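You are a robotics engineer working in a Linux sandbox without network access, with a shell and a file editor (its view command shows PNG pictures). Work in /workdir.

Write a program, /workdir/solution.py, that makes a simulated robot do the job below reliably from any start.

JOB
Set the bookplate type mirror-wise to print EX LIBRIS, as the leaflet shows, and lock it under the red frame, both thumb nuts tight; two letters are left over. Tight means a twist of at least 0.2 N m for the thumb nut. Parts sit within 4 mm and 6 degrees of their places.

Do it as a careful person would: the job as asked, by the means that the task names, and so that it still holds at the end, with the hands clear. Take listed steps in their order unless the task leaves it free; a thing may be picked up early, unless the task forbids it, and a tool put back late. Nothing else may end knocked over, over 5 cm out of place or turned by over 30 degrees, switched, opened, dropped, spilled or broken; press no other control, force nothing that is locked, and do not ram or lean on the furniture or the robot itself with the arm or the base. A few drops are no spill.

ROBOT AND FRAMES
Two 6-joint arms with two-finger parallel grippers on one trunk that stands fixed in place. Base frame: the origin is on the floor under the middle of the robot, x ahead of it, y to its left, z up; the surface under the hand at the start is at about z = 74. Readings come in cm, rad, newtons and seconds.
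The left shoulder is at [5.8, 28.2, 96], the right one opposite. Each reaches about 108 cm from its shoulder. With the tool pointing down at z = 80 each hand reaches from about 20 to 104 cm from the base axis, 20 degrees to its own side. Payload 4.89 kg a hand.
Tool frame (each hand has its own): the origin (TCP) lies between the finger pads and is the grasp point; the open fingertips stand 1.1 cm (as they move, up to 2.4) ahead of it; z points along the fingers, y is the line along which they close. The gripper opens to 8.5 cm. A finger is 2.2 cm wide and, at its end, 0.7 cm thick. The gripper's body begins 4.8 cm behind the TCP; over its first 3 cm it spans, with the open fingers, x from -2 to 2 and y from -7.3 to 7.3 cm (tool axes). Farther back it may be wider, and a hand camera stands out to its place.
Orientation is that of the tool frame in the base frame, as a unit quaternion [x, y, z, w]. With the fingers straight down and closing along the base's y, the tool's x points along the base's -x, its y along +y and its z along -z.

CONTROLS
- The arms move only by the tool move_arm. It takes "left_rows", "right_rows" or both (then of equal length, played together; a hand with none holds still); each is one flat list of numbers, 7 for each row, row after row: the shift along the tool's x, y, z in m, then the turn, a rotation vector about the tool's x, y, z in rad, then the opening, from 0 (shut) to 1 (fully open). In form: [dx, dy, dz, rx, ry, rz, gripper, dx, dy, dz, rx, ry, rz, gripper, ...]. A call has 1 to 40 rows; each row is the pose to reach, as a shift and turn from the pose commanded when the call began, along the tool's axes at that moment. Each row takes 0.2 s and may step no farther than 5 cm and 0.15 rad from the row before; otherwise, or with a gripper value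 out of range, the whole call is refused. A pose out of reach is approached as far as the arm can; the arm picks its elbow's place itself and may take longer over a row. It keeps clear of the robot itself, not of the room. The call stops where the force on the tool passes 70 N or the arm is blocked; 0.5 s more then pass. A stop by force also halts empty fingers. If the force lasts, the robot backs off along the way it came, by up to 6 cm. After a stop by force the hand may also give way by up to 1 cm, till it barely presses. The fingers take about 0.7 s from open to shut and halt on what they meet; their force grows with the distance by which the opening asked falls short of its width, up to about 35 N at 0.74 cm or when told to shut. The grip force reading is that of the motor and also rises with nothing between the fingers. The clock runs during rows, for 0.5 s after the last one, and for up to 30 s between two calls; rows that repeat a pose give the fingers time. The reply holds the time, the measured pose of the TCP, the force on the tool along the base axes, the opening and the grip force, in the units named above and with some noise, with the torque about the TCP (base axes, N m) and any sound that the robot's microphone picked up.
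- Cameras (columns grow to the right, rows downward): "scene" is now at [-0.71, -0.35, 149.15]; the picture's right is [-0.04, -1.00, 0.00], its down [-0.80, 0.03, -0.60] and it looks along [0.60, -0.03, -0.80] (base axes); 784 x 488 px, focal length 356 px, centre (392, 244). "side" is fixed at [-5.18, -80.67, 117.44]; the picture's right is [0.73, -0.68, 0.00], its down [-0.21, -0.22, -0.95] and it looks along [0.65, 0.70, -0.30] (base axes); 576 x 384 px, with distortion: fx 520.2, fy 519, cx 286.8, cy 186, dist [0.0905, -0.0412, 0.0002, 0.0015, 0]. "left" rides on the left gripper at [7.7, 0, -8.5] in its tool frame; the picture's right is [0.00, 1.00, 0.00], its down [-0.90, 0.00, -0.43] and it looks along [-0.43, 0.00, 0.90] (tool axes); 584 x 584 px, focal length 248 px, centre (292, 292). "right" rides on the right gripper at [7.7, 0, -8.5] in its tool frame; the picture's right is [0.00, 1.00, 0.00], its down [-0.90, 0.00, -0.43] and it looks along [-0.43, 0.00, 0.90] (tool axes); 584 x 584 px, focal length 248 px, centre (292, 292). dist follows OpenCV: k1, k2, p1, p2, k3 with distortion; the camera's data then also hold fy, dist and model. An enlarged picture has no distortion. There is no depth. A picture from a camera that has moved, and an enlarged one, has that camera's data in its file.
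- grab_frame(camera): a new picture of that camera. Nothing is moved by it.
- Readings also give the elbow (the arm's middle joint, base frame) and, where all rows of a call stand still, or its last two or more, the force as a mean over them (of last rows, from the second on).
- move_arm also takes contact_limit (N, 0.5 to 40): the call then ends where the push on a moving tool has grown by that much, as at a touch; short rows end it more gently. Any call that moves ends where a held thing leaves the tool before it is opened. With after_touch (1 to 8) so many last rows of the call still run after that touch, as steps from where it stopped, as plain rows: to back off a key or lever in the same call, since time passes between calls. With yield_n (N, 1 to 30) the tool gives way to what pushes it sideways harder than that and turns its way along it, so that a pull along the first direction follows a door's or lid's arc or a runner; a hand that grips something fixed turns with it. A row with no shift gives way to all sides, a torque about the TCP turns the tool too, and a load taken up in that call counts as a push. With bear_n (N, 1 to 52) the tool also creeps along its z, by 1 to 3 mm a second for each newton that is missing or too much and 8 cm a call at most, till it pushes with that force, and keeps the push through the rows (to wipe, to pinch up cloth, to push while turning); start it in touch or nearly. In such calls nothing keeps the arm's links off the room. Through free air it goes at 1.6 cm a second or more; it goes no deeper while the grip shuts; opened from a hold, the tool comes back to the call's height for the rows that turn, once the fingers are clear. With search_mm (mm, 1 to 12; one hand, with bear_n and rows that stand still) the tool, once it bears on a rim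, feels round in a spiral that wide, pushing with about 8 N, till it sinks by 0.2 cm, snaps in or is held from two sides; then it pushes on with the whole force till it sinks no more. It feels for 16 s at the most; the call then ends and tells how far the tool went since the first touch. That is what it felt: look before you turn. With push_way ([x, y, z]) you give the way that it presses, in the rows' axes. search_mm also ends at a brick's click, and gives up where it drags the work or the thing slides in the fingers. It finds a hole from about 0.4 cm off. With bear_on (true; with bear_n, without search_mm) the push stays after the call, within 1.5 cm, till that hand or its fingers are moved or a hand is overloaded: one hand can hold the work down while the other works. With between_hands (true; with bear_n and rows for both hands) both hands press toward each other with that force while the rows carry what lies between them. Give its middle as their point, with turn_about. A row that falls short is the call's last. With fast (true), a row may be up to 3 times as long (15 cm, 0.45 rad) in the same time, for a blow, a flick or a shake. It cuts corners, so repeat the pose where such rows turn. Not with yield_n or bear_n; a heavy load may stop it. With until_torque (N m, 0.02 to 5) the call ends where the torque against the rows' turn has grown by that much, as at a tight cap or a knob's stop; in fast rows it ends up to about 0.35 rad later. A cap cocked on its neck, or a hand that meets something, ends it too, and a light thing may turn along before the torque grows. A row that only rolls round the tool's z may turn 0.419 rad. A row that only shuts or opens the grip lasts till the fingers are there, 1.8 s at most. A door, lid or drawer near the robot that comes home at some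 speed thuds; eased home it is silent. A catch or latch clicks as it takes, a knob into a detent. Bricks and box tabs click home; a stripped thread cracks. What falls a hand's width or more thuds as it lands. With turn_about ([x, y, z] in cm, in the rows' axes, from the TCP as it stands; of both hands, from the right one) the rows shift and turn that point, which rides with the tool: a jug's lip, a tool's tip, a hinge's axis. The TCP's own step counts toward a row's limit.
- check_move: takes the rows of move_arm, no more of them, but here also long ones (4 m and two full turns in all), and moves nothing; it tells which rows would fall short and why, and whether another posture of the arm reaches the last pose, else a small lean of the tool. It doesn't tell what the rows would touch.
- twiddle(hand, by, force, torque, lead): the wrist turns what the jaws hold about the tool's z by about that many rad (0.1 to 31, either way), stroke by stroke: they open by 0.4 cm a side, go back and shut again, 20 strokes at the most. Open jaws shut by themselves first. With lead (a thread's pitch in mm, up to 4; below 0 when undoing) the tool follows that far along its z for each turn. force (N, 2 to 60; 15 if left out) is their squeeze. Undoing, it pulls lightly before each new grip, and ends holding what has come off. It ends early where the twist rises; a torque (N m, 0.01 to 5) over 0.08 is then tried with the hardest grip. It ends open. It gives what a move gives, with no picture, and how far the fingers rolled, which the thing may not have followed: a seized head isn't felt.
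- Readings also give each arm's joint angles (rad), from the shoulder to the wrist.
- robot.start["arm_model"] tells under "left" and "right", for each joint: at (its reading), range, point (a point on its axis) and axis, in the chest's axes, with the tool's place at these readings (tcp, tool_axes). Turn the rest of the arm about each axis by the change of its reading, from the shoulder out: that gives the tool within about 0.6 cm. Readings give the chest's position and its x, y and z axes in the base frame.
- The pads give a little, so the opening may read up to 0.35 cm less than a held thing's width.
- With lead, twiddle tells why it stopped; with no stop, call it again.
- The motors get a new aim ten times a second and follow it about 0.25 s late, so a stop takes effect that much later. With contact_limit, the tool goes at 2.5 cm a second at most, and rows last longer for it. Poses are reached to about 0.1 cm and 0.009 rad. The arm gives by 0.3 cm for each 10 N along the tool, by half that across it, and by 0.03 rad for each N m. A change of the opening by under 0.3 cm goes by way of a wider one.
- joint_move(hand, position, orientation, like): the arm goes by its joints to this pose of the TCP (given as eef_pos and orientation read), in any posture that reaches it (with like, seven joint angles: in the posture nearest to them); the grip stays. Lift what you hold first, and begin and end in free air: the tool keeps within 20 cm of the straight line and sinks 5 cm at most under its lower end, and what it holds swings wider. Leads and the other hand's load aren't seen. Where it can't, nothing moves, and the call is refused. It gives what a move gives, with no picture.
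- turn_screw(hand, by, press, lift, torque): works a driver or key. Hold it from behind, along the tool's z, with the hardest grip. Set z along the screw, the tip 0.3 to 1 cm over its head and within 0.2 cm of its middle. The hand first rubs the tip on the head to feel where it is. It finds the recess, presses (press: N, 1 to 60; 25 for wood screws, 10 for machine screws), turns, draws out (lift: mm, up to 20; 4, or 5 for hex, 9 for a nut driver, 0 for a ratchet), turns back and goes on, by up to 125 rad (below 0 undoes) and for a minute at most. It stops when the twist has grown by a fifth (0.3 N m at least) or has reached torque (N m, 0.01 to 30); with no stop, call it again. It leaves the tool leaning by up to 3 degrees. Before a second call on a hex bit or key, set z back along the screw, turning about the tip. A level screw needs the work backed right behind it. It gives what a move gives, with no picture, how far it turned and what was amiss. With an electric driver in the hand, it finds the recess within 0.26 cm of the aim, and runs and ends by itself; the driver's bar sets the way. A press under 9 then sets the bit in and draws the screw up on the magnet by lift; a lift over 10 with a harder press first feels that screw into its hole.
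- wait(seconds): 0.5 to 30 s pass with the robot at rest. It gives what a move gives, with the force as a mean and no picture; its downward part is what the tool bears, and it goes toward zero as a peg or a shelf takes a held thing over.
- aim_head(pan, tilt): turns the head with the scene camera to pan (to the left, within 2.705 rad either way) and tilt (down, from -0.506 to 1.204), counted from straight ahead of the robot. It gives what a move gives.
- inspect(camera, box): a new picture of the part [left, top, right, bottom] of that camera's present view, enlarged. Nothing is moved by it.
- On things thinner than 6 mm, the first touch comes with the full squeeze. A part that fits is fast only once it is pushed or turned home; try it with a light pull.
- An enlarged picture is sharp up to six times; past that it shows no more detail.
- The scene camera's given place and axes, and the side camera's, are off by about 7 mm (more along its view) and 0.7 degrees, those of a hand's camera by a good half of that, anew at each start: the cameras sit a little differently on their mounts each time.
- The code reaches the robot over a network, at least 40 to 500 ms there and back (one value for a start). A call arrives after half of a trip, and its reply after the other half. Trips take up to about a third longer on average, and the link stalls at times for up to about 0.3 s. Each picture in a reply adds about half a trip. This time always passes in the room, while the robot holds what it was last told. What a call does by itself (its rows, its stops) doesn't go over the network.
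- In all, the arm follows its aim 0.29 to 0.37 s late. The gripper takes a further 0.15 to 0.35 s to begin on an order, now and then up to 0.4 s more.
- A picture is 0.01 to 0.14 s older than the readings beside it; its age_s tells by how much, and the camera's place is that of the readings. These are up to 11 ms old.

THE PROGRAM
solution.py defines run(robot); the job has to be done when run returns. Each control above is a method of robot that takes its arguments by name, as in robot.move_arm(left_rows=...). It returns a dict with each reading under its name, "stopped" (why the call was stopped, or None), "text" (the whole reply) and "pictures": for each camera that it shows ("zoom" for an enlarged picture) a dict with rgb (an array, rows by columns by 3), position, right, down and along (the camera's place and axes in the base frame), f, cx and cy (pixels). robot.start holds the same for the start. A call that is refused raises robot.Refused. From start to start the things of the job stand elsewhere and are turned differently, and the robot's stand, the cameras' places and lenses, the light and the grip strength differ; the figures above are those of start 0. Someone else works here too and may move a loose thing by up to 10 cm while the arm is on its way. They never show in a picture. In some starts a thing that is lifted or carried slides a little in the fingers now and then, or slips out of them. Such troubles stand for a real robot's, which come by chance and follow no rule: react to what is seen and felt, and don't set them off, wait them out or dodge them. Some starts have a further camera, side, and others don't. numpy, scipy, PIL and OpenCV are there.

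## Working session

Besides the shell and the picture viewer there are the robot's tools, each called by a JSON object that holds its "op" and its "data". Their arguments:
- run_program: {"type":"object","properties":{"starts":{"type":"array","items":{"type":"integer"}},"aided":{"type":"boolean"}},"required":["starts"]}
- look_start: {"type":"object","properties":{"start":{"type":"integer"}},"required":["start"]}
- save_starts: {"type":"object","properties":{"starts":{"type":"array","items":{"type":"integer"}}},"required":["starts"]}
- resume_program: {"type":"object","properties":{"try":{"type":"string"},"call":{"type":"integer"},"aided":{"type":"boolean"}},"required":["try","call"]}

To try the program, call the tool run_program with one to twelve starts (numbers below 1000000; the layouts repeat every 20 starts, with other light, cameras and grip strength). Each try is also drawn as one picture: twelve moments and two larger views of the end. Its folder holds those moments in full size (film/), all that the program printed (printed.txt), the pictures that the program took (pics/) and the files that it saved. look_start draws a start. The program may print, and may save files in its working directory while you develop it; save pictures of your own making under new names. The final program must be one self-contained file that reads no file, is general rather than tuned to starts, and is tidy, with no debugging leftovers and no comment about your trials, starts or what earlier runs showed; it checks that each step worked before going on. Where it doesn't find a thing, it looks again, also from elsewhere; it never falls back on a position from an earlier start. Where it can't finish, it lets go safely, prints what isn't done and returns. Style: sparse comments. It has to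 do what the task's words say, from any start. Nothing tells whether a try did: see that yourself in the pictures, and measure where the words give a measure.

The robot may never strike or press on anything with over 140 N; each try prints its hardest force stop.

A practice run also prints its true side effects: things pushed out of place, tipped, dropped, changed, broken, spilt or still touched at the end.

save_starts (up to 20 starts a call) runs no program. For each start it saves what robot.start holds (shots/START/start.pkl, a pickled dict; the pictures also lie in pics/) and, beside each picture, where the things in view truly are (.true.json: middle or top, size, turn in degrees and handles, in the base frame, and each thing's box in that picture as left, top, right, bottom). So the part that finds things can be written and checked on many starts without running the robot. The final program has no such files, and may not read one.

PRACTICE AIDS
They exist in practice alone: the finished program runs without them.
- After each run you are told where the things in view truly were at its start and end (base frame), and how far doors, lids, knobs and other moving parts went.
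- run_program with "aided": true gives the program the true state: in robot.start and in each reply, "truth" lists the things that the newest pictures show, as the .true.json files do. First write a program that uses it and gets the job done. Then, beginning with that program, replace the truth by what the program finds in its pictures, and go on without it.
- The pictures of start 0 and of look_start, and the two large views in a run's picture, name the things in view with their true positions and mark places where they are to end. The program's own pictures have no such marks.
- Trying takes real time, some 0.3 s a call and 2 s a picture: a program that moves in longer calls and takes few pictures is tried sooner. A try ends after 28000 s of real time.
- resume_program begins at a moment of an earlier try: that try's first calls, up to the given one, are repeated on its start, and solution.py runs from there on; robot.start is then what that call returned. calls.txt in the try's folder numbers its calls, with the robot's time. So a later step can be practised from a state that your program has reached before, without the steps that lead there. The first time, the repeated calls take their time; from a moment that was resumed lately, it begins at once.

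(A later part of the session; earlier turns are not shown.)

```bash
cd /workdir; cat dev/src/2_vision.py
```

```text
# ---------------------------------------------------------------- vision

class Camera:
    def __init__(self):
        self.fix, self.white, self.calibrated = np.eye(4), None, False


def lens(picture):
    return np.array([[picture["f"], 0, picture["cx"] - 0.5], [0, picture["f"], picture["cy"] - 0.5], [0, 0, 1]])


def mount_of(picture):
    turn = Rotation.from_matrix(np.array([picture[axis] for axis in ("right", "down", "along")]).T)
    return pose(picture["position"], turn.as_rotvec())


def patch(strength, grey, least):
    """Positive where a hue is strong for the brightness, out to where its strength has fallen to half."""
    excess = (strength / (grey + 0.02) - least) / 0.05
    core = cv2.morphologyEx((excess > 0).astype(np.uint8), cv2.MORPH_OPEN, np.ones((2, 2)))
    peak = cv2.dilate(strength * core, np.ones((5, 5)))
    return np.where(peak > 0, np.maximum(excess, (strength - peak / 2) / (0.2 * peak + 1e-6)), -1)


def colour_evidence(light):
    """For each colour a map that is positive where the picture shows it and negative where not."""
    def all_of(*terms):
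        return np.clip(np.minimum.reduce(terms), -1, 1).astype(np.float32)

    r, g, b = cv2.split(cv2.GaussianBlur(light, (0, 0), 0.6))
    grey = (r + g + b) / 3
    paleness = cv2.GaussianBlur(2 * g - r - b + 0.037 * grey, (0, 0), 1.0) / (grey + 0.02) / 0.015
    warm = patch(r - b, grey, 0.3)
    stroke = (0.62 - grey / (cv2.morphologyEx(grey, cv2.MORPH_CLOSE, np.ones((9, 9))) + 1e-3)) / 0.1
    ink = np.maximum.reduce([stroke, (0.2 - grey) / 0.04, np.minimum(-warm, (0.45 - grey) / 0.08)])
    brass = all_of(patch(2 * g - r - b, grey, 0.14))
    red = all_of(patch(r - g, grey, 0.55), (0.35 * grey - g + b) / 0.03)
    plain = -cv2.dilate(np.maximum(brass, red), np.ones((5, 5)))
    return {WOOD: all_of(warm, paleness, plain, -ink),
            INK: all_of(ink),
            BRASS: all_of(brass, -ink),
            RED: red,
            BROWN: all_of(warm, -paleness, plain),
            STEEL: (0.72 - grey) / 0.2 - 2 * np.clip(warm + 1, 0, 2),
            PAPER: 6 * (cv2.morphologyEx(grey, cv2.MORPH_CLOSE, np.ones((5, 5))) - 1)}


class View:
    """A picture, scaled so that the table is 1, with its camera. Pixels that are not `seen` count for nothing."""

    def __init__(self, camera, mount, K, light, seen, turn=np.eye(4)):
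        self.camera, self.mount, self.K, self.light, self.seen, self.turn = camera, mount, K, light, seen, turn
        self.evidence = colour_evidence(light)

    @property
    def T(self):
        return self.mount @ self.camera.fix @ self.turn

    def project(self, points, T=np.eye(4)):
        local = carry(inv(self.T) @ T, points) @ self.K.T
        return local[..., :2] / np.maximum(local[..., 2:], 0.5)

    def scale(self, point):
        return self.K[0, 0] / max(carry(inv(self.T), point)[2], 0.5)

    def ground(self, pixel, level):
        T = self.T
        ray = T[:3, :3] @ inv(self.K) @ np.r_[pixel, 1]
        return T[:3, 3] + ray * (level - T[2, 3]) / min(ray[2], -1e-3)

    def shows(self, points):
        return sample(self.seen, self.project(points)[None])[0] > 0.9

    def warped(self, K, R, size, shrink):
        H, window = K @ R.T @ inv(self.K), (int(shrink) // 2 * 2 + 1,) * 2
        light, seen = (cv2.warpPerspective(cv2.blur(image, window), H, size) for image in (self.light, self.seen))
        turn = self.turn.copy()
        turn[:3, :3] = turn[:3, :3] @ R
        return View(self.camera, self.mount, K, light, seen, turn)

    def cut(self, point, radius, scale):
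        """The square round a point, at no more than so many pixels a cm."""
        scale, sight = min(scale, self.scale(point)), carry(inv(self.T), point)
        f, half = scale * norm(sight), int(scale * radius)
        K = np.array([[f, 0, half], [0, f, half], [0, 0, 1]])
        return self.warped(K, pose(turn=swing(UP, sight))[:3, :3], (2 * half, 2 * half), self.scale(point) / scale)

    def without(self, things, sparing=None):
        """The view with these things blanked out, but for where the spared thing stands before them."""
        labels = np.zeros(self.seen.shape, np.uint8)
        for thing in sorted(things + [sparing] * bool(sparing), key=lambda t: -norm(t.centre - self.T[:3, 3])):
            layer = np.zeros_like(labels) if thing is sparing else labels
            draw(thing, self, layer)
            if thing is sparing:
                labels[layer > 0] = 0
        view = copy.copy(self)
        view.seen = self.seen * (cv2.dilate(labels, np.ones((3, 3))) == 0)
        return view


def overhead(eye, area, level, scale):
    """Lens, turn and picture size for a camera at the eye that looks straight down on a level area."""
    (x0, x1, y0, y1), (x, y, z) = area, eye[:3, 3]
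    f = scale * (z - level)
    K = np.array([[f, 0, scale * (y1 - y)], [0, f, scale * (x1 - x)], [0, 0, 1]])
    return K, eye[:3, :3].T @ [[0, -1, 0], [-1, 0, 0], [0, 0, -1]], (int(scale * (y1 - y0)), int(scale * (x1 - x0)))


def sample(image, pixels):
    return cv2.remap(image, pixels.astype(np.float32), None, cv2.INTER_LINEAR)


def view_of(camera, picture, mount=None):
    rgb = picture["rgb"]
    return View(camera, mount_of(picture) if mount is None else mount, lens(picture),
                np.float32(rgb / camera.white), np.ones(rgb.shape[:2], np.float32))


def table_colour(rgb):
    pixels = cv2.resize(rgb, None, fx=0.25, fy=0.25, interpolation=cv2.INTER_AREA).reshape(-1, 3).astype(float)
    pixels = pixels[np.ptp(pixels, axis=1) < 0.25 * pixels.max(1)]
    return np.median(pixels[pixels.sum(1) > 0.75 * np.percentile(pixels.sum(1), 85)], axis=0)


WORK_AREA = (24, 102, -62, 70)


def table_map(camera, pictures, scale):
    """Scene pictures joined into the one that the same camera would take looking straight down."""
    mount = mount_of(pictures[0])
    turn = np.eye(4)
    K, turn[:3, :3], size = overhead(mount, WORK_AREA, TABLE, scale)
    rgb, seen = np.zeros((*size[::-1], 3), np.uint8), np.zeros(size[::-1], np.float32)
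    for picture in pictures:
        H = K @ turn[:3, :3].T @ inv(lens(picture))
        inside = cv2.warpPerspective(np.ones(picture["rgb"].shape[:2], np.float32), H, size) > 0.999
        rgb[inside] = cv2.warpPerspective(picture["rgb"], H, size, flags=cv2.INTER_CUBIC,
                                          borderMode=cv2.BORDER_REPLICATE)[inside]
        seen[inside] = 1
    if camera.white is None:
        camera.white = table_colour(rgb)
    return View(camera, mount, K, np.float32(rgb / camera.white), seen, turn)


def draw(thing, view, labels, origin=(0, 0), zoom=1):
    to_camera = inv(view.T) @ thing.T
    P = view.K @ to_camera[:3]
    eye = -to_camera[:3, 2] @ to_camera[:3, 3]

    def pixels(ring, z):
        u = ring @ P[:, :2].T + (z * P[:, 2] + P[:, 3])
        return ((u[:, :2] / np.maximum(u[:, 2:], 0.5) - origin + 0.5) * 16 * zoom - 8).astype(np.int32)

    for rings, z0, z1, colour in sorted(thing.shape.prisms, key=lambda p: -max(p[1] - eye, eye - p[2])):
        ends = [(pixels(ring, z0), pixels(ring, z1)) for ring in rings]
        if colour in (INK, RED):
            for t in np.linspace(0, 1, min(np.abs(ends[0][0] - ends[0][1]).max() // 40 + 2, 10)):
                cv2.fillPoly(labels, [np.int32(a + t * (b - a)) for a, b in ends], colour, shift=4)
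        else:
            cv2.fillConvexPoly(labels, cv2.convexHull(np.concatenate(ends[0])), colour, shift=4)


def portrait(thing, view, zoom=1, rim=5):
    """The thing's colours as the view would show them, and the pixel of the portrait's corner."""
    corners = np.clip(view.project(thing.shape.corners, thing.T), -20, np.add(view.seen.shape[::-1], 20))
    origin = np.floor(corners.min(0)).astype(int) - rim
    labels = np.zeros(zoom * (np.ceil(corners.max(0)).astype(int) + rim + 1 - origin)[::-1], np.uint8)
    draw(thing, view, labels, origin, zoom)
    return labels, origin


def pattern(thing, view):
    """Weights for the thing's colours: positive on it, negative in a rim round it."""
    labels, origin = portrait(thing, view, zoom=3)
    weights = [np.float32(labels == colour) for colour in thing.shape.colours]
    width, weight = thing.shape.rim
    weights[0] -= weight * ((cv2.dilate(labels, np.ones((width, width))) > 0) & (labels == 0))
    return np.dstack([cv2.resize(w, None, fx=1 / 3, fy=1 / 3, interpolation=cv2.INTER_AREA) for w in weights]), origin


def agreement(thing, view):
    """The area in cm2 by which the view bears the thing out, and the most that it could be."""
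    weights, origin = pattern(thing, view)
    grid = np.dstack(np.meshgrid(*[o + np.arange(n) for o, n in zip(origin, weights.shape[1::-1])]))
    weights *= sample(view.seen, grid)[..., None] / view.scale(thing.centre) ** 2
    evidence = np.dstack([sample(view.evidence[colour], grid) for colour in thing.shape.colours])
    return np.array([(weights * np.clip(evidence, -1, 1)).sum(), np.abs(weights).sum()])


def slide(guesses, view, reach):
    """Moves each guess to the place within reach that matches best; returns the guesses, best first."""
    margin = int(reach * view.scale(guesses[0].centre)) + 1
    border = margin + 30
    evidence = np.dstack([view.evidence[colour] * view.seen for colour in guesses[0].shape.colours])
    evidence = np.pad(np.clip(evidence, -1, 1), ((border, border), (border, border), (0, 0)))
    for guess in guesses:
        weights, (x, y) = pattern(guess, view)
        x, y = x + border - margin, y + border - margin
        part = evidence[y:y + weights.shape[0] + 2 * margin, x:x + weights.shape[1] + 2 * margin]
        _, guess.score, _, step = cv2.minMaxLoc(cv2.matchTemplate(part, weights, cv2.TM_CCORR))
        centre = guess.centre
        guess.T = shifted(guess.T, view.ground(view.project(centre) + step - margin, centre[2]) - centre)
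    return sorted(guesses, key=lambda guess: -guess.score)


def edge_marks(thing, view, span):
    """Points of the thing's outlines, their normals in the picture and where the picture has the edge."""
    shape = thing.shape
    sight = carry(inv(thing.T), view.T[:3, 3]) - shape.points
    keep = (sight * shape.face_a).sum(1) * (sight * shape.face_b).sum(1) < 0
    points, colour = shape.points[keep], shape.edge_colour[keep]
    at = view.project(points, thing.T)
    along = view.project(points + 0.01 * shape.tangents[keep], thing.T) - at
    out = view.project(points + 0.01 * (shape.face_a + shape.face_b)[keep], thing.T) - at
    normal = along[:, ::-1] * (1, -1) / (norm(along, axis=1)[:, None] + 1e-9)
    normal *= np.sign((normal * out).sum(1))[:, None]

    labels, origin = portrait(thing, view)
    probes = (at - origin)[:, None] + normal[:, None] * np.array([-1.2, 2.2])[:, None]
    inside, outside = cv2.remap(labels, probes.astype(np.float32), None, cv2.INTER_NEAREST).T
    step = max(span * view.scale(thing.centre) / 6, 0.6)
    line = at[:, None] + normal[:, None] * (step * np.arange(-8, 9))[:, None]
    profile = np.zeros(line.shape[:2], np.float32)
    for c in shape.colours:
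        profile += sample(view.evidence[c], line) * ((inside == c) * 1.0 - (outside == c))[:, None]
    drop = profile[:, :-4] + 2 * profile[:, 1:-3] - 2 * profile[:, 3:-1] - profile[:, 4:]
    peak = (drop * (1 - (np.arange(-6, 7) / 10) ** 2)).argmax(1)
    before, top, after = (drop[np.arange(len(at)), np.clip(peak + k, 0, 12)] for k in (-1, 0, 1))
    offset = step * (peak - 6 + np.clip(0.5 * (after - before) / (np.abs(2 * top - before - after) + 1e-6), -1, 1))
    expected = (inside == colour) & (outside != colour) & (outside != IGNORED)
    expected &= sample(view.seen, line[:, 4:-4]).min(1) > 0.9
    found = expected & (top > 0.6) & (peak > 0) & (peak < 12)
    return points[found], normal[found], (at + normal * offset[:, None])[found], normal[expected].T @ normal[expected]


def flat(thing, height=1e-3):
    """The freedom of a thing that rests on one of its faces: it may shift, and turn about the vertical."""
    upright = np.abs(thing.T[2, :3]) > 0.7
    return np.r_[np.where(upright, height, 2), np.where(upright, 0.5, 1e-5)]


FREE = np.array([1, 1, 1, 0.3, 0.3, 0.3])
FIXED = np.full(6, 1e-5)
MOUNT_PLAY = np.array([0.7, 0.7, 0.7, 0.012, 0.012, 0.012])


def fit(things, freedom, views, spans, camera=None):
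    """Moves the things, and the camera on its mount if one is given, till their outlines lie on the edges seen.

    With a camera, one more unknown is by how many pixels blur makes things swell.
    Returns for each thing and view the share of the outline that was found, in the direction worst off.
    """
    stiffness = 1 / np.concatenate([*freedom, [0.5 if camera else 1e-5], MOUNT_PLAY if camera else FIXED]) ** 2
    moved = np.zeros(len(stiffness))
    if camera:
        moved[-6:] = np.r_[camera.fix[:3, 3], turn_of(camera.fix)]
    for span in spans:
        marks = [(k, view, *edge_marks(thing, view, span)) for k, thing in enumerate(things) for view in views]
        for _ in range(2):
            H, gradient, shares = np.diag(stiffness), -stiffness * moved, []
            for k, view, points, normal, found, expected in marks:
                T, eye = things[k].T, view.T
                world = carry(T, points)
                depth = carry(inv(eye), world)[:, 2]
                at = view.project(world)
                miss = (((found - at) * normal).sum(1) - moved[-7]) * depth / view.K[0, 0]
                pull = np.c_[normal, -((at - view.K[:2, 2]) * normal).sum(1) / view.K[0, 0]] @ eye[:3, :3].T
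                J = np.zeros((len(points), len(moved)))
                J[:, -7] = depth / view.K[0, 0]
                for column, frame, sign in ((6 * k, T, 1), (len(moved) - 6, view.mount @ view.camera.fix, -1)):
                    J[:, column:column + 3] = sign * pull @ frame[:3, :3]
                    J[:, column + 3:column + 6] = sign * np.cross(world - frame[:3, 3], pull) @ frame[:3, :3]
                noise = np.maximum(span / 5, 0.5 * depth / view.K[0, 0])
                weight = 1 / (noise ** 2 + miss ** 2) / 4
                H += (J.T * weight) @ J
                gradient += J.T @ (weight * miss)
                good = normal[np.abs(miss) < 0.06 + depth / view.K[0, 0]]
                shares.append(np.linalg.eigvals(np.linalg.solve(expected + np.eye(2), good.T @ good)).real.min())
            change = np.linalg.solve(H, gradient)
            moved += change
            for thing, twist in zip(things, change[:-7].reshape(-1, 6)):
                thing.T = thing.T @ pose(twist[:3], twist[3:])
            if camera:
                camera.fix = camera.fix @ pose(change[-6:-3], change[-3:])
    return np.reshape(shares, (len(things), len(views)))


def find_flat(kind, view, level=TABLE):
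    """The best match for a long flat thing anywhere on the table, or None."""
    middle, reach = np.array([63, 4, TABLE]), 60
    coarse = view.warped(*overhead(view.T, (-13, 139, -72, 80), TABLE, 2.5), view.scale(middle) / 2.5)
    thing = slide([resting(kind, spin(-a), middle, level) for a in np.arange(0, PI, PI / 36)], coarse, reach)[0]
    fit([thing], [flat(thing)], [view], (2, 1.2, 0.6, 0.4))
    return thing if judged(thing, [view]).quality > 0.45 else None


def refitted(thing, view):
    trial = Thing(thing.kind, thing.T)
    fit([trial], [flat(trial, 0.02)], [view], (0.7, 0.4, 0.25))
    return judged(trial, [view])


def follow(thing, kind, view):
    """A long flat thing as it is known if the view bears that out, else as the view shows it; or None."""
    found, trial = find_flat(kind, view), thing and refitted(thing, view)
    return thing if trial and trial.quality > 0.35 and (not found or trial.score > 0.9 * found.score) else found


def find_front_edge(view):
    """The x at which the bare table begins."""
    points = np.array([[(x, y, TABLE) for y in range(-20, 21)] for x in np.arange(WORK_AREA[0] + 1, 60, 0.5)])
    bare = (sample(view.light, view.project(points)).min(2) > 0.7).mean(1) > 0.7
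    return points[np.argmax(bare[:-1] & bare[1:]), 0, 0]


def find_leaflet(view):
    """The leaflet is the bright card that leans back behind the work, roughly facing the robot."""
    t = np.linspace(-0.95, 0.95, 14)
    rim = np.r_[np.c_[t * 21, 0 * t], np.c_[t * 21, 0 * t + 29.7], np.c_[0 * t + 21, 14.85 * (1 + t)],
                np.c_[0 * t - 21, 14.85 * (1 + t)]]
    out = np.repeat([(0, -1), (0, 1), (1, 0), (-1, 0)], len(t), axis=0)
    probes = np.c_[np.r_[rim - 0.8 * out, rim + 0.8 * out], np.zeros(2 * len(rim))]
    places = np.array([(x, y, TABLE) for x in np.arange(55, 105, 1.2) for y in np.arange(-40, 40, 0.8)])
    best = 0.1, None
    for angle in np.radians(np.arange(-114, -65, 4)):
        turn = spin(angle) @ LEAN
        inside, outside = np.split(sample(view.evidence[PAPER], view.project(places[:, None] + carry(turn, probes))), 2, 1)
        scores = np.clip(inside - outside, -0.6, 0.6).mean(1)
        if scores.max() > best[0]:
            best = scores.max(), Thing("leaflet", shifted(turn, places[scores.argmax()]))
    return best[1]


def guesses_at(colour, place, level, stance):
    turns = [spin(a) for a in np.arange(0, 2 * PI, PI / 10)]
    leans = [pose(turn=0.35 * turn[:3, 0]) for turn in turns[::5]]
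    if colour == BRASS:
        faces = {"standing": [turns[0], DOWN], "lying": [turn @ ON_SIDE for turn in turns],
                 "leaning": [lean @ face for lean in leans for face in (turns[0], DOWN)]}[stance]
        return [resting("nut", face, place, level) for face in faces]
    if stance == "lying":
        faces = [turn @ face for face in (ON_SIDE, ON_END) for turn in turns] + [turn @ DOWN for turn in turns[:10]]
        return [resting(letter, face, place, level) for letter in "IEX" for face in faces]
    return [resting(letter, turn @ lean, place, level) for letter in WIDTH
            for turn in turns[:10 if letter in SYMMETRIC else 20]
            for lean in (leans if stance == "leaning" else turns[:1])]


def lookalikes(thing):
    """The other blocks that could lie just so."""
    return [resting(letter, thing.T @ spin(a), thing.centre, thing.bottom) for letter in WIDTH
            for a in (0, PI)[:1 if letter in SYMMETRIC else 2] if thing.kind != "nut"]


def recognise(colour, place, level, views, former=None):
    """The block or nut that best explains the views round a place, with a score for each kind."""
    coarse = views[0].cut(place, 4.5, 12)
    fine = [view.cut(place, 4.5, 24) for view in views]
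    height = 0.3 if len(views) > 1 else 0.02

    def settled(guess, spans=(0.6, 0.35, 0.2)):
        fit([guess], [flat(guess, height)], fine, spans)
        return judged(guess, fine)

    def loosened(guess):
        guess = Thing(guess.kind, guess.T)
        fit([guess], [FREE * np.repeat([2 * height + 0.25, 1], 3)], fine, (0.6, 0.6, 0.45, 0.3, 0.2))
        return judged(guess, fine)

    def ranked():
        """A thing more likely rests on a face than not."""
        return sorted(tried, key=lambda guess: 0.3 * (np.abs(guess.T[2, :3]).max() < 0.99999) - guess.score)

    tried = [loosened(former)] if former else []
    for stance, good_enough in (("standing", 0.87), ("lying", 0.8), ("leaning", 0)):
        tried += [settled(guess) for guess in slide(guesses_at(colour, place, level, stance), coarse, 1.4)[:6]]
        if ranked()[0].quality > good_enough > 0.85:
            break
        tried += [loosened(guess) for guess in sorted(tried[-6:], key=lambda guess: -guess.score)[:3]]
        if ranked()[0].quality > good_enough:
            break
    tried += [settled(guess, (0.45, 0.2)) for guess in lookalikes(ranked()[0])]
    tried += [loosened(ranked()[0])]
    best = ranked()[0]
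    best.scores = {guess.kind: min(guess.score - best.score, 0) for guess in sorted(tried, key=lambda g: g.score)}
    return best


def judged(thing, views):
    support, most = np.mean([agreement(thing, view) for view in views], axis=0)
    thing.score, thing.quality = support, support / max(most, 1.0)
    return thing


def looks_wrong(block, view):
    """Whether the view has a good sight of a place in the line and does not show that block there."""
    face = Thing("face " + block.kind, block.T)
    if not view.shows(carry(face.T, face.shape.corners)).all() or unit(view.T[:3, 3] - face.centre)[2] < 0.7:
        return False
    part = view.cut(face.centre, 2.2, 24)
    fit([face], [0.3 * flat(face)], [part], (0.45, 0.3, 0.15))
    return judged(face, [part]).quality < 0.45 or np.greater(apart(face.T, block.T), (0.33, 0.15)).any()


def blobs(view, colour):
    """The pixels at which the view shows patches of a colour that are of the size of a block or nut."""
    mask = (view.evidence[colour] > 0.2) & (view.seen > 0.9)
    mask = cv2.morphologyEx(mask.astype(np.uint8), cv2.MORPH_OPEN, np.ones((3, 3)))
    if colour == WOOD:
        mask |= cv2.morphologyEx(mask, cv2.MORPH_CLOSE, np.ones((7, 7))) & (view.evidence[INK] > -0.5)
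    count, labels, stats, middles = cv2.connectedComponentsWithStats(mask)
    found = []
    for k in sorted(range(1, count), key=lambda k: -stats[k, cv2.CC_STAT_AREA]):
        area = stats[k, cv2.CC_STAT_AREA] / view.scale(view.ground(middles[k], TABLE + 1.5)) ** 2
        if 1.5 < area < 50:
            pixels = np.argwhere(labels == k)[:, ::-1].astype(np.float32)
            parts = min(int(area / 15) + 1, 4)
            found += list(cv2.kmeans(pixels, parts, None, (3, 20, 0.1), 2, cv2.KMEANS_PP_CENTERS)[2])
    return found
```

```bash
cd /workdir; cat dev/src/3_hand.py dev/src/4_plan.py
```

```text
# ---------------------------------------------------------------- the hand's body

EYE = np.array([7.69, 0, -8.5])
EYE_AXES = np.array([(0, 1, 0), (-0.903, 0, -0.429), (-0.429, 0, 0.903)])
EYE_PIXELS, EYE_FOCUS = 584, 248
FULL_OPENING = 8.5


def fingertip(opening):
    """How far the fingertips stand ahead of the TCP."""
    return -3.28 + np.sqrt(5.7 ** 2 - (opening / 2 - 0.6) ** 2)


def finger_balls(opening):
    """Balls (x, y, z, radius) in the tool frame that cover both fingers."""
    y, z = opening / 2, fingertip(opening)
    balls = [(x, y + dy, z, 0) for x in (-1.1, 0, 1.1) for dy in (0, 0.7)]
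    balls += [(x, y + 0.35, z - dz, 0.35) for x in (-0.75, 0, 0.75) for dz in (0.4, 1, 1.6, 2.2, 2.8, 3.4)]
    balls += [(x, y + 0.85, z - dz, 0.55) for x in (-0.4, 0.4) for dz in (1.3, 2, 2.7, 3.4)]
    balls += [(x, y + dy, z - dz, r) for x in (-0.55, 0.55)
              for dy, dz, r in ((1.1, 4.3, 0.9), (2.4, 4.9, 0.9), (3.2, 6.3, 1.0), (3.9, 8.2, 1.1))]
    balls += [(x, 0.7 * y + 0.9, -3.6, 0.9) for x in (-1.1, 1.1)]
    balls = np.array(balls, float)
    return np.r_[balls, balls * (1, -1, 1, 1)]


BODY_BALLS = np.array([(0, y, -6.9, 2.1) for y in (-3.6, -1.2, 1.2, 3.6)]
                      + [(0, 0, z, 4.4) for z in (-11.5, -15, -19)] + [(0, 0, -24, 5.6)]
                      + [(-4.6, y, z, 2.2) for y in (-1, 1) for z in (-10, -12)], float)
EYE_BALLS = np.array([(8.6, y, -10, 2.4) for y in (-0.7, 0.7)], float)


@functools.cache
def hand_balls(opening):
    """The hand with a safety margin round it."""
    return np.r_[finger_balls(opening) + (0, 0, 0, 0.1), np.r_[BODY_BALLS, EYE_BALLS] + (0, 0, 0, 0.8)]


def hidden_by_hand(eye, rays, opening):
    """Which rays from the hand's camera, in tool axes, meet the hand itself."""
    balls = np.r_[finger_balls(opening), BODY_BALLS]
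    centres = balls[:, :3] - eye
    along = rays / norm(rays, axis=-1, keepdims=True) @ centres.T
    return ((along > 0) & ((centres ** 2).sum(1) - along ** 2 < (balls[:, 3] + 0.25) ** 2)).any(-1)


def hand_view(camera, picture, tool, opening):
    mount = mount_of(picture)
    mount[:3, 3] = carry(tool, EYE)
    view = view_of(camera, picture, mount)
    rows, columns = view.seen.shape
    pixels = np.dstack([*np.meshgrid(np.linspace(0, columns, 146), np.linspace(0, rows, 146)), np.ones((146, 146))])
    eye = inv(tool) @ view.T
    hidden = hidden_by_hand(eye[:3, 3], pixels @ (eye[:3, :3] @ inv(view.K)).T, opening)
    view.seen = 1 - cv2.resize(hidden.astype(np.float32), (columns, rows))
    return view


class Arm:
    """One arm with its readings, and the thing that it holds (load) in its place in the tool frame (hold)."""

    def __init__(self, robot, name):
        self.robot, self.name, self.side = robot, name, 1 if name == "left" else -1
        self.camera, self.opening = Camera(), FULL_OPENING
        self.load = self.hold = self.held_width = None
        self.home = shifted(DOWN, (42, 56 * self.side, 112))
        self.read(robot.start)

    def read(self, reply):
        self.T = pose(reply[self.name + "_eef_pos"], Rotation.from_quat(reply[self.name + "_orientation"]).as_rotvec())
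        self.width = reply[self.name + "_grip_width"]
        if self.load:
            self.load.T = self.T @ self.hold
            if self.width < self.held_width - 0.8:
                self.load = None
                raise Trouble("a part slipped out of the fingers")

    def wrist(self, position, z):
        """The tool's x at zero roll, the wrist joints, and their place in the arm's plane, from the shoulder."""
        centre = position - 24.2 * z
        d = centre - (6, 42 * self.side, 96)
        azimuth = np.arctan2(d[1], d[0]) + self.side * np.arcsin(13.4 / max(norm(d[:2]), 13.4))
        across = np.array([-np.sin(azimuth), np.cos(azimuth), 0])
        inward = unit(np.cross(across, z))
        joint, d = centre + 10 * inward, d + 10 * inward
        return inward, np.array([joint, joint + 12.7 * self.side * across]), (np.cross(d, across)[2], d[2])

    def roll(self, T):
        inward = self.wrist(T[:3, 3], T[:3, 2])[0]
        return np.arctan2(-inward @ T[:3, 1], inward @ T[:3, 0])

    def posed(self, position, z, roll):
        inward = self.wrist(position, z)[0]
        T = pose(position)
        T[:3, :3] = np.c_[inward, np.cross(z, inward), z]
        return T @ spin(roll)

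    def reaches(self, T, slack):
        out, up = self.wrist(T[:3, 3], T[:3, 2])[2]
        return out > 15 - 3 * slack and np.hypot(out, up) < 80.3 + 3 * slack and abs(self.roll(T)) < 2.9 + slack / 6

    def balls(self, T, opening, loaded=False):
        hand, joints = hand_balls(round(opening, 1)), self.wrist(T[:3, 3], T[:3, 2])[1]
        balls = np.r_[np.c_[carry(T, hand[:, :3]), hand[:, 3]], np.c_[joints, (6.6, 6.6)]]
        if loaded and self.load:
            points = carry(T @ self.hold, self.load.shape.points[::5])
            balls = np.r_[balls, np.c_[points, np.full(len(points), 0.1)]]
        return balls

    def steps(self, A, B):
        """Poses from A to B that are a row apart and keep the wrist within its range."""
        first, last = self.roll(A), self.roll(B)
        count = 1
        while True:
            poses = [self.posed(A[:3, 3] + t * (B[:3, 3] - A[:3, 3]), unit(A[:3, 2] + t * (B[:3, 2] - A[:3, 2])),
                                first + t * (last - first)) for t in np.linspace(0, 1, count + 1)]
            excess = np.max([np.divide(apart(a, b), (3.8, 0.125)) for a, b in zip(poses, poses[1:])])
            if excess <= 1 and count * 0.25 >= abs(last - first):
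                return poses[1:]
            count = max(count + 1, int(count * excess))

    def play(self, poses, **options):
        """Moves through the poses; tells whether the move was stopped."""
        for k in range(0, len(poses), 22):
            steps = [inv(self.T) @ T for T in poses[k:k + 22]]
            rows = [float(n) for step in steps for n in (*step[:3, 3] / 100, *turn_of(step), self.opening / FULL_OPENING)]
            reply = self.robot.move_arm(**{self.name + "_rows": rows}, **options)
            self.read(reply)
            if reply["stopped"]:
                return True
        return False

    def move(self, *goals):
        """Moves by way of the goals and settles at the last; tells whether the move was stopped."""
        return self.play([T for A, B in zip((self.T, *goals), goals) for T in self.steps(A, B)] + [goals[-1]])

    def align(self, goal):
        """Takes out what is left of a move's error."""
        for gain in (1, 0.8, 0.6, 0.5):
            if norm((self.T - goal)[:2, 3]) < 0.04 and np.less(apart(self.T, goal), (0.12, 0.004)).all():
                return
            self.play([blend(self.T, goal, gain)] * 2)

    def feel(self, goal, force, step=0.4):
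        """Goes straight for the goal till it touches something; returns by how much it fell short."""
        way = goal[:3, 3] - self.T[:3, 3]
        count = int(max(np.divide(apart(self.T, goal), (step, 0.05)))) + 1
        self.play([blend(self.T, goal, (k + 1) / count) for k in range(count)], contact_limit=force)
        return (goal[:3, 3] - self.T[:3, 3]) @ unit(way)

    def press(self, goal, force, step, enough):
        """Feels its way to the goal, starting anew after a stop, till it is near enough; tells whether it is."""
        return any(self.feel(goal, force + more, step) < enough for more in (0, 2, 4))

    def rock(self, way):
        """Bears down lightly while going to and fro, which frees a part that is caught on an edge."""
        self.play([shifted(self.T, share * way) for share in (0, 0, 1, 1, 0, -1, -1, 0, 1, 1, 0, -1, -1, 0, 0)], bear_n=4)

    def set_fingers(self, opening):
        self.opening = opening
        self.play([self.T] * 2)

    def release(self):
        thing, self.load = self.load, None
        self.set_fingers(min(self.width + 1.1, FULL_OPENING))
        return thing

    def look(self, point=None, radius=None):
        """A view from the hand's camera, enlarged round a point if one is given."""
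        if point is not None:
            x, y, z = EYE_AXES @ (carry(inv(self.T), point) - EYE)
            half = np.clip(EYE_FOCUS * radius / max(z, 1), 48, EYE_PIXELS / 2)
            u, v = np.clip(EYE_PIXELS / 2 + EYE_FOCUS * np.array([x, y]) / max(z, 1), half, EYE_PIXELS - half)
            reply = self.robot.inspect(camera=self.name, box=[int(n) for n in (u - half, v - half, u + half, v + half)])
        else:
            reply = self.robot.grab_frame(camera=self.name)
        picture = reply["pictures"][self.name if point is None else "zoom"]
        if self.camera.white is None:
            self.camera.white = table_colour(picture["rgb"])
        return hand_view(self.camera, picture, self.T, self.width)


# ---------------------------------------------------------------- planning

Grip = collections.namedtuple("Grip", "tool width opening thing")


class Room:
    """What the hand must keep clear of: the table, the things on it and the back of the table."""

    def __init__(self, things, back):
        boxes = [(thing.T @ T, half) for thing in things for T, half in thing.shape.boxes]
        boxes.append(box(back, back + 40, -100, 100, TABLE, TABLE + 24))
        self.frames, self.halves = np.array([inv(T) for T, _ in boxes]), np.array([half for _, half in boxes])

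    def distances(self, points):
        local = points @ self.frames[:, :3, :3].transpose(0, 2, 1) + self.frames[:, None, :3, 3]
        return norm(np.maximum(np.abs(local) - self.halves[:, None], 0), axis=2).min(0)

    def admits(self, arm, T, opening, loaded=False, slack=0.0):
        balls = arm.balls(T, opening, loaded)
        return ((balls[:, 2] - balls[:, 3] > TABLE - slack).all() and arm.reaches(T, slack)
                and (self.distances(balls[:, :3]) > np.maximum(balls[:, 3] - slack, 0)).all())

    def opening_for(self, arm, T, width):
        """An opening with which the hand can come in along its fingers and shut on that width, or None."""
        for opening in (width + 1.3, width + 0.8) if self.admits(arm, T, width) else ():
            if all(self.admits(arm, backed(T, distance), opening) for distance in (0, 1.5, APPROACH)):
                return opening


APPROACH = 3.5


def backed(T, distance):
    return T @ pose((0, 0, -distance))


def lean_of(T):
    return np.arccos(np.clip(-T[2, 2], -1, 1))


def pinch(tips, closing, approach, width):
    """The tool pose that has the fingertips at a point."""
    T = pose(np.subtract(tips, fingertip(width) * approach))
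    T[:3, :3] = np.c_[np.cross(closing, approach), closing, approach]
    return T


def symmetries(kind):
    count = 24 if kind == "nut" else 2 if kind == "frame" or kind in SYMMETRIC else 1
    return [spin(2 * PI * k / count) for k in range(count)]


def roll_cost(arm, T):
    return 0.1 * arm.roll(T) ** 2


def setting_grip(arm, thing, goals, room, room_at_goal):
    """A grip from above with which the thing can go straight to one of the goals, and that goal; or None."""
    if thing.kind == "nut":
        width, tips = 2.7, [(0, 0, 0.72)]
    elif thing.kind == "frame":
        width, tips = 5.0, [(x, 0, z) for x in (0, -2, 2) for z in (-0.4, 0.15)]
    else:
        # The fingers are wider than a block and must not touch its neighbour in the line.
        width, tips = 2.6, [(WIDTH[thing.kind] / 2 - 1.32, 0, 0.95)]
    options = []
    for turn, (rank, point), sign in itertools.product(symmetries(thing.kind), enumerate(tips), (1, -1)):
        G = pinch(point, np.array([0, sign, 0]), -UP, width)
        T = thing.T @ turn @ G
        for goal in goals if lean_of(T) < 0.7 else ():
            cost = rank + roll_cost(arm, T) + roll_cost(arm, goal @ G) + 0.02 * abs(arm.roll(T) - arm.roll(arm.T))
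            options.append((cost, T, thing.T @ turn, goal, G))
    for _, T, turned, goal, G in sorted(options, key=lambda option: option[0]):
        opening = room.opening_for(arm, T, width)
        if opening and all(room_at_goal.admits(arm, backed(goal @ G, d), width + 1.1) for d in (0, 5)):
            return Grip(T, width, opening, turned), goal


def stances(kind):
    """The ways in which a thing can be put down, with what each costs; upright is the one wanted."""
    lying = [] if kind == "frame" else [ON_SIDE, inv(ON_SIDE), ON_END, inv(ON_END)]
    return [(0, np.eye(4))] + [(5, face) for face in lying] + [(10, DOWN)]


def landings(arm, kind, hold, width, face, spots, room, gap=0.0):
    """Tool poses that have a held thing on that face just over one of the spots."""
    hand = hand_balls(round(width, 1))
    for spot in spots:
        first = resting(kind, face, spot, TABLE + gap).T @ inv(hold)
        if lean_of(first) > 1.05 or (carry(first, hand[:, :3])[:, 2] - hand[:, 3]).min() < TABLE:
            return
        poses = [pose(spot, a * UP) @ shifted(first, -spot) for a in np.arange(0, 2 * PI, PI / 8)]
        poses.sort(key=lambda T: roll_cost(arm, T) + 0.05 * abs(arm.roll(T) - arm.roll(arm.T)))
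        yield from (T for T in poses if room.opening_for(arm, T, width))


def handles(kind):
    """Boxes by which a thing can be held, each with the axis along which the fingers close and a cost."""
    if kind == "nut":
        return [(box(-0.35, 0.35, -1.38, 1.38, 0.5, 1.5), 1, 0), (box(-0.6, 0.6, -0.6, 0.6, 0, 1.5), 2, 1)]
    if kind == "frame":
        return [(box(-1.1, 1.1, -2.5, 2.5, 0, 0.6), 1, 0)]
    w = WIDTH[kind] / 2
    return [(box(-w, w, -1.3, 1.3, 0, 1.9), 1, 0), (box(-w, w, -1.1, 1.1, 0, 2.7), 0, 0.3),
            (box(0.3 - w, w - 0.3, -0.8, 0.8, 0, 2.9), 2, 1)]


def pinches(thing, wanted):
    """Ways to hold a thing that keep the fingers off the table, as it lies and in one of the wanted stances."""
    offsets = np.array(list(itertools.product(np.arange(-0.9, 1.25, 0.15), np.arange(-1.2, 1.3, 0.3))))
    on_rim = thing.kind == "nut" and abs(thing.T[2, 2]) < 0.7
    turns = symmetries("nut")[:12] if thing.kind == "nut" else [np.eye(4)]
    for turn, ((middle, half), axis, extra) in itertools.product(turns, handles(thing.kind)):
        turned, closing = thing.T @ turn, np.eye(3)[axis]
        if abs(turned[2, axis]) > (0.14 if on_rim else 0.6):
            continue
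        face = np.array(list(itertools.product(*(np.linspace(-h, h, 9) if k != axis else [0] for k, h in enumerate(half)))))
        steepest = unit(turned[2, axis] * closing - turned[2, :3])
        for tilt in np.radians([0, -20, 20, -35, 35, -40, 40, -45, 45, -50, 50, -55, 55]):
            approach = carry(pose(turn=tilt * closing), steepest)
            sideways = np.cross(closing, approach)
            tips = middle[:3, 3] + offsets @ [approach, sideways]
            covered = ((face @ approach < offsets[:, :1]) & (np.abs(face @ sideways - offsets[:, 1:]) < 1.1)).mean(1)
            costs = extra + 0.1 * np.abs(offsets[:, 1]) - 1.5 * covered + 10 * np.maximum(0.35 - covered, 0)
            for price, stance in wanted:
                ups = np.array([turned[2, :3], stance[2, :3]]).T
                leans = np.arccos(np.clip(-approach @ ups, -1, 1))
                height = (tips @ ups - 1.1 * np.abs(sideways @ ups) - (thing.shape.corners @ ups).min(0)).min(1)
                for k in np.flatnonzero((covered > 0.2) & (height > 0.11) & (leans.max() < 1)):
                    yield (price + costs[k] + leans @ leans, turned, tips[k], closing, approach, 2 * half[axis], stance)


def turning_grip(arm, thing, spots, room, wanted):
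    """The grip with which the thing is best put down in the clear in one of the wanted stances, or None."""
    best, limit = None, np.inf
    for cost, turned, tips, closing, approach, width, stance in sorted(pinches(thing, wanted), key=lambda p: p[0]):
        if cost >= limit:
            break
        for G in (pinch(tips, closing, approach, width), pinch(tips, -closing, approach, width)):
            T = turned @ G
            total = cost + 0.5 * roll_cost(arm, T)
            opening = total < limit and room.opening_for(arm, T, width)
            if opening and next(landings(arm, thing.kind, inv(G), width, stance, spots, room), None) is not None:
                best, limit = Grip(T, width, opening, turned), total
    return best
```

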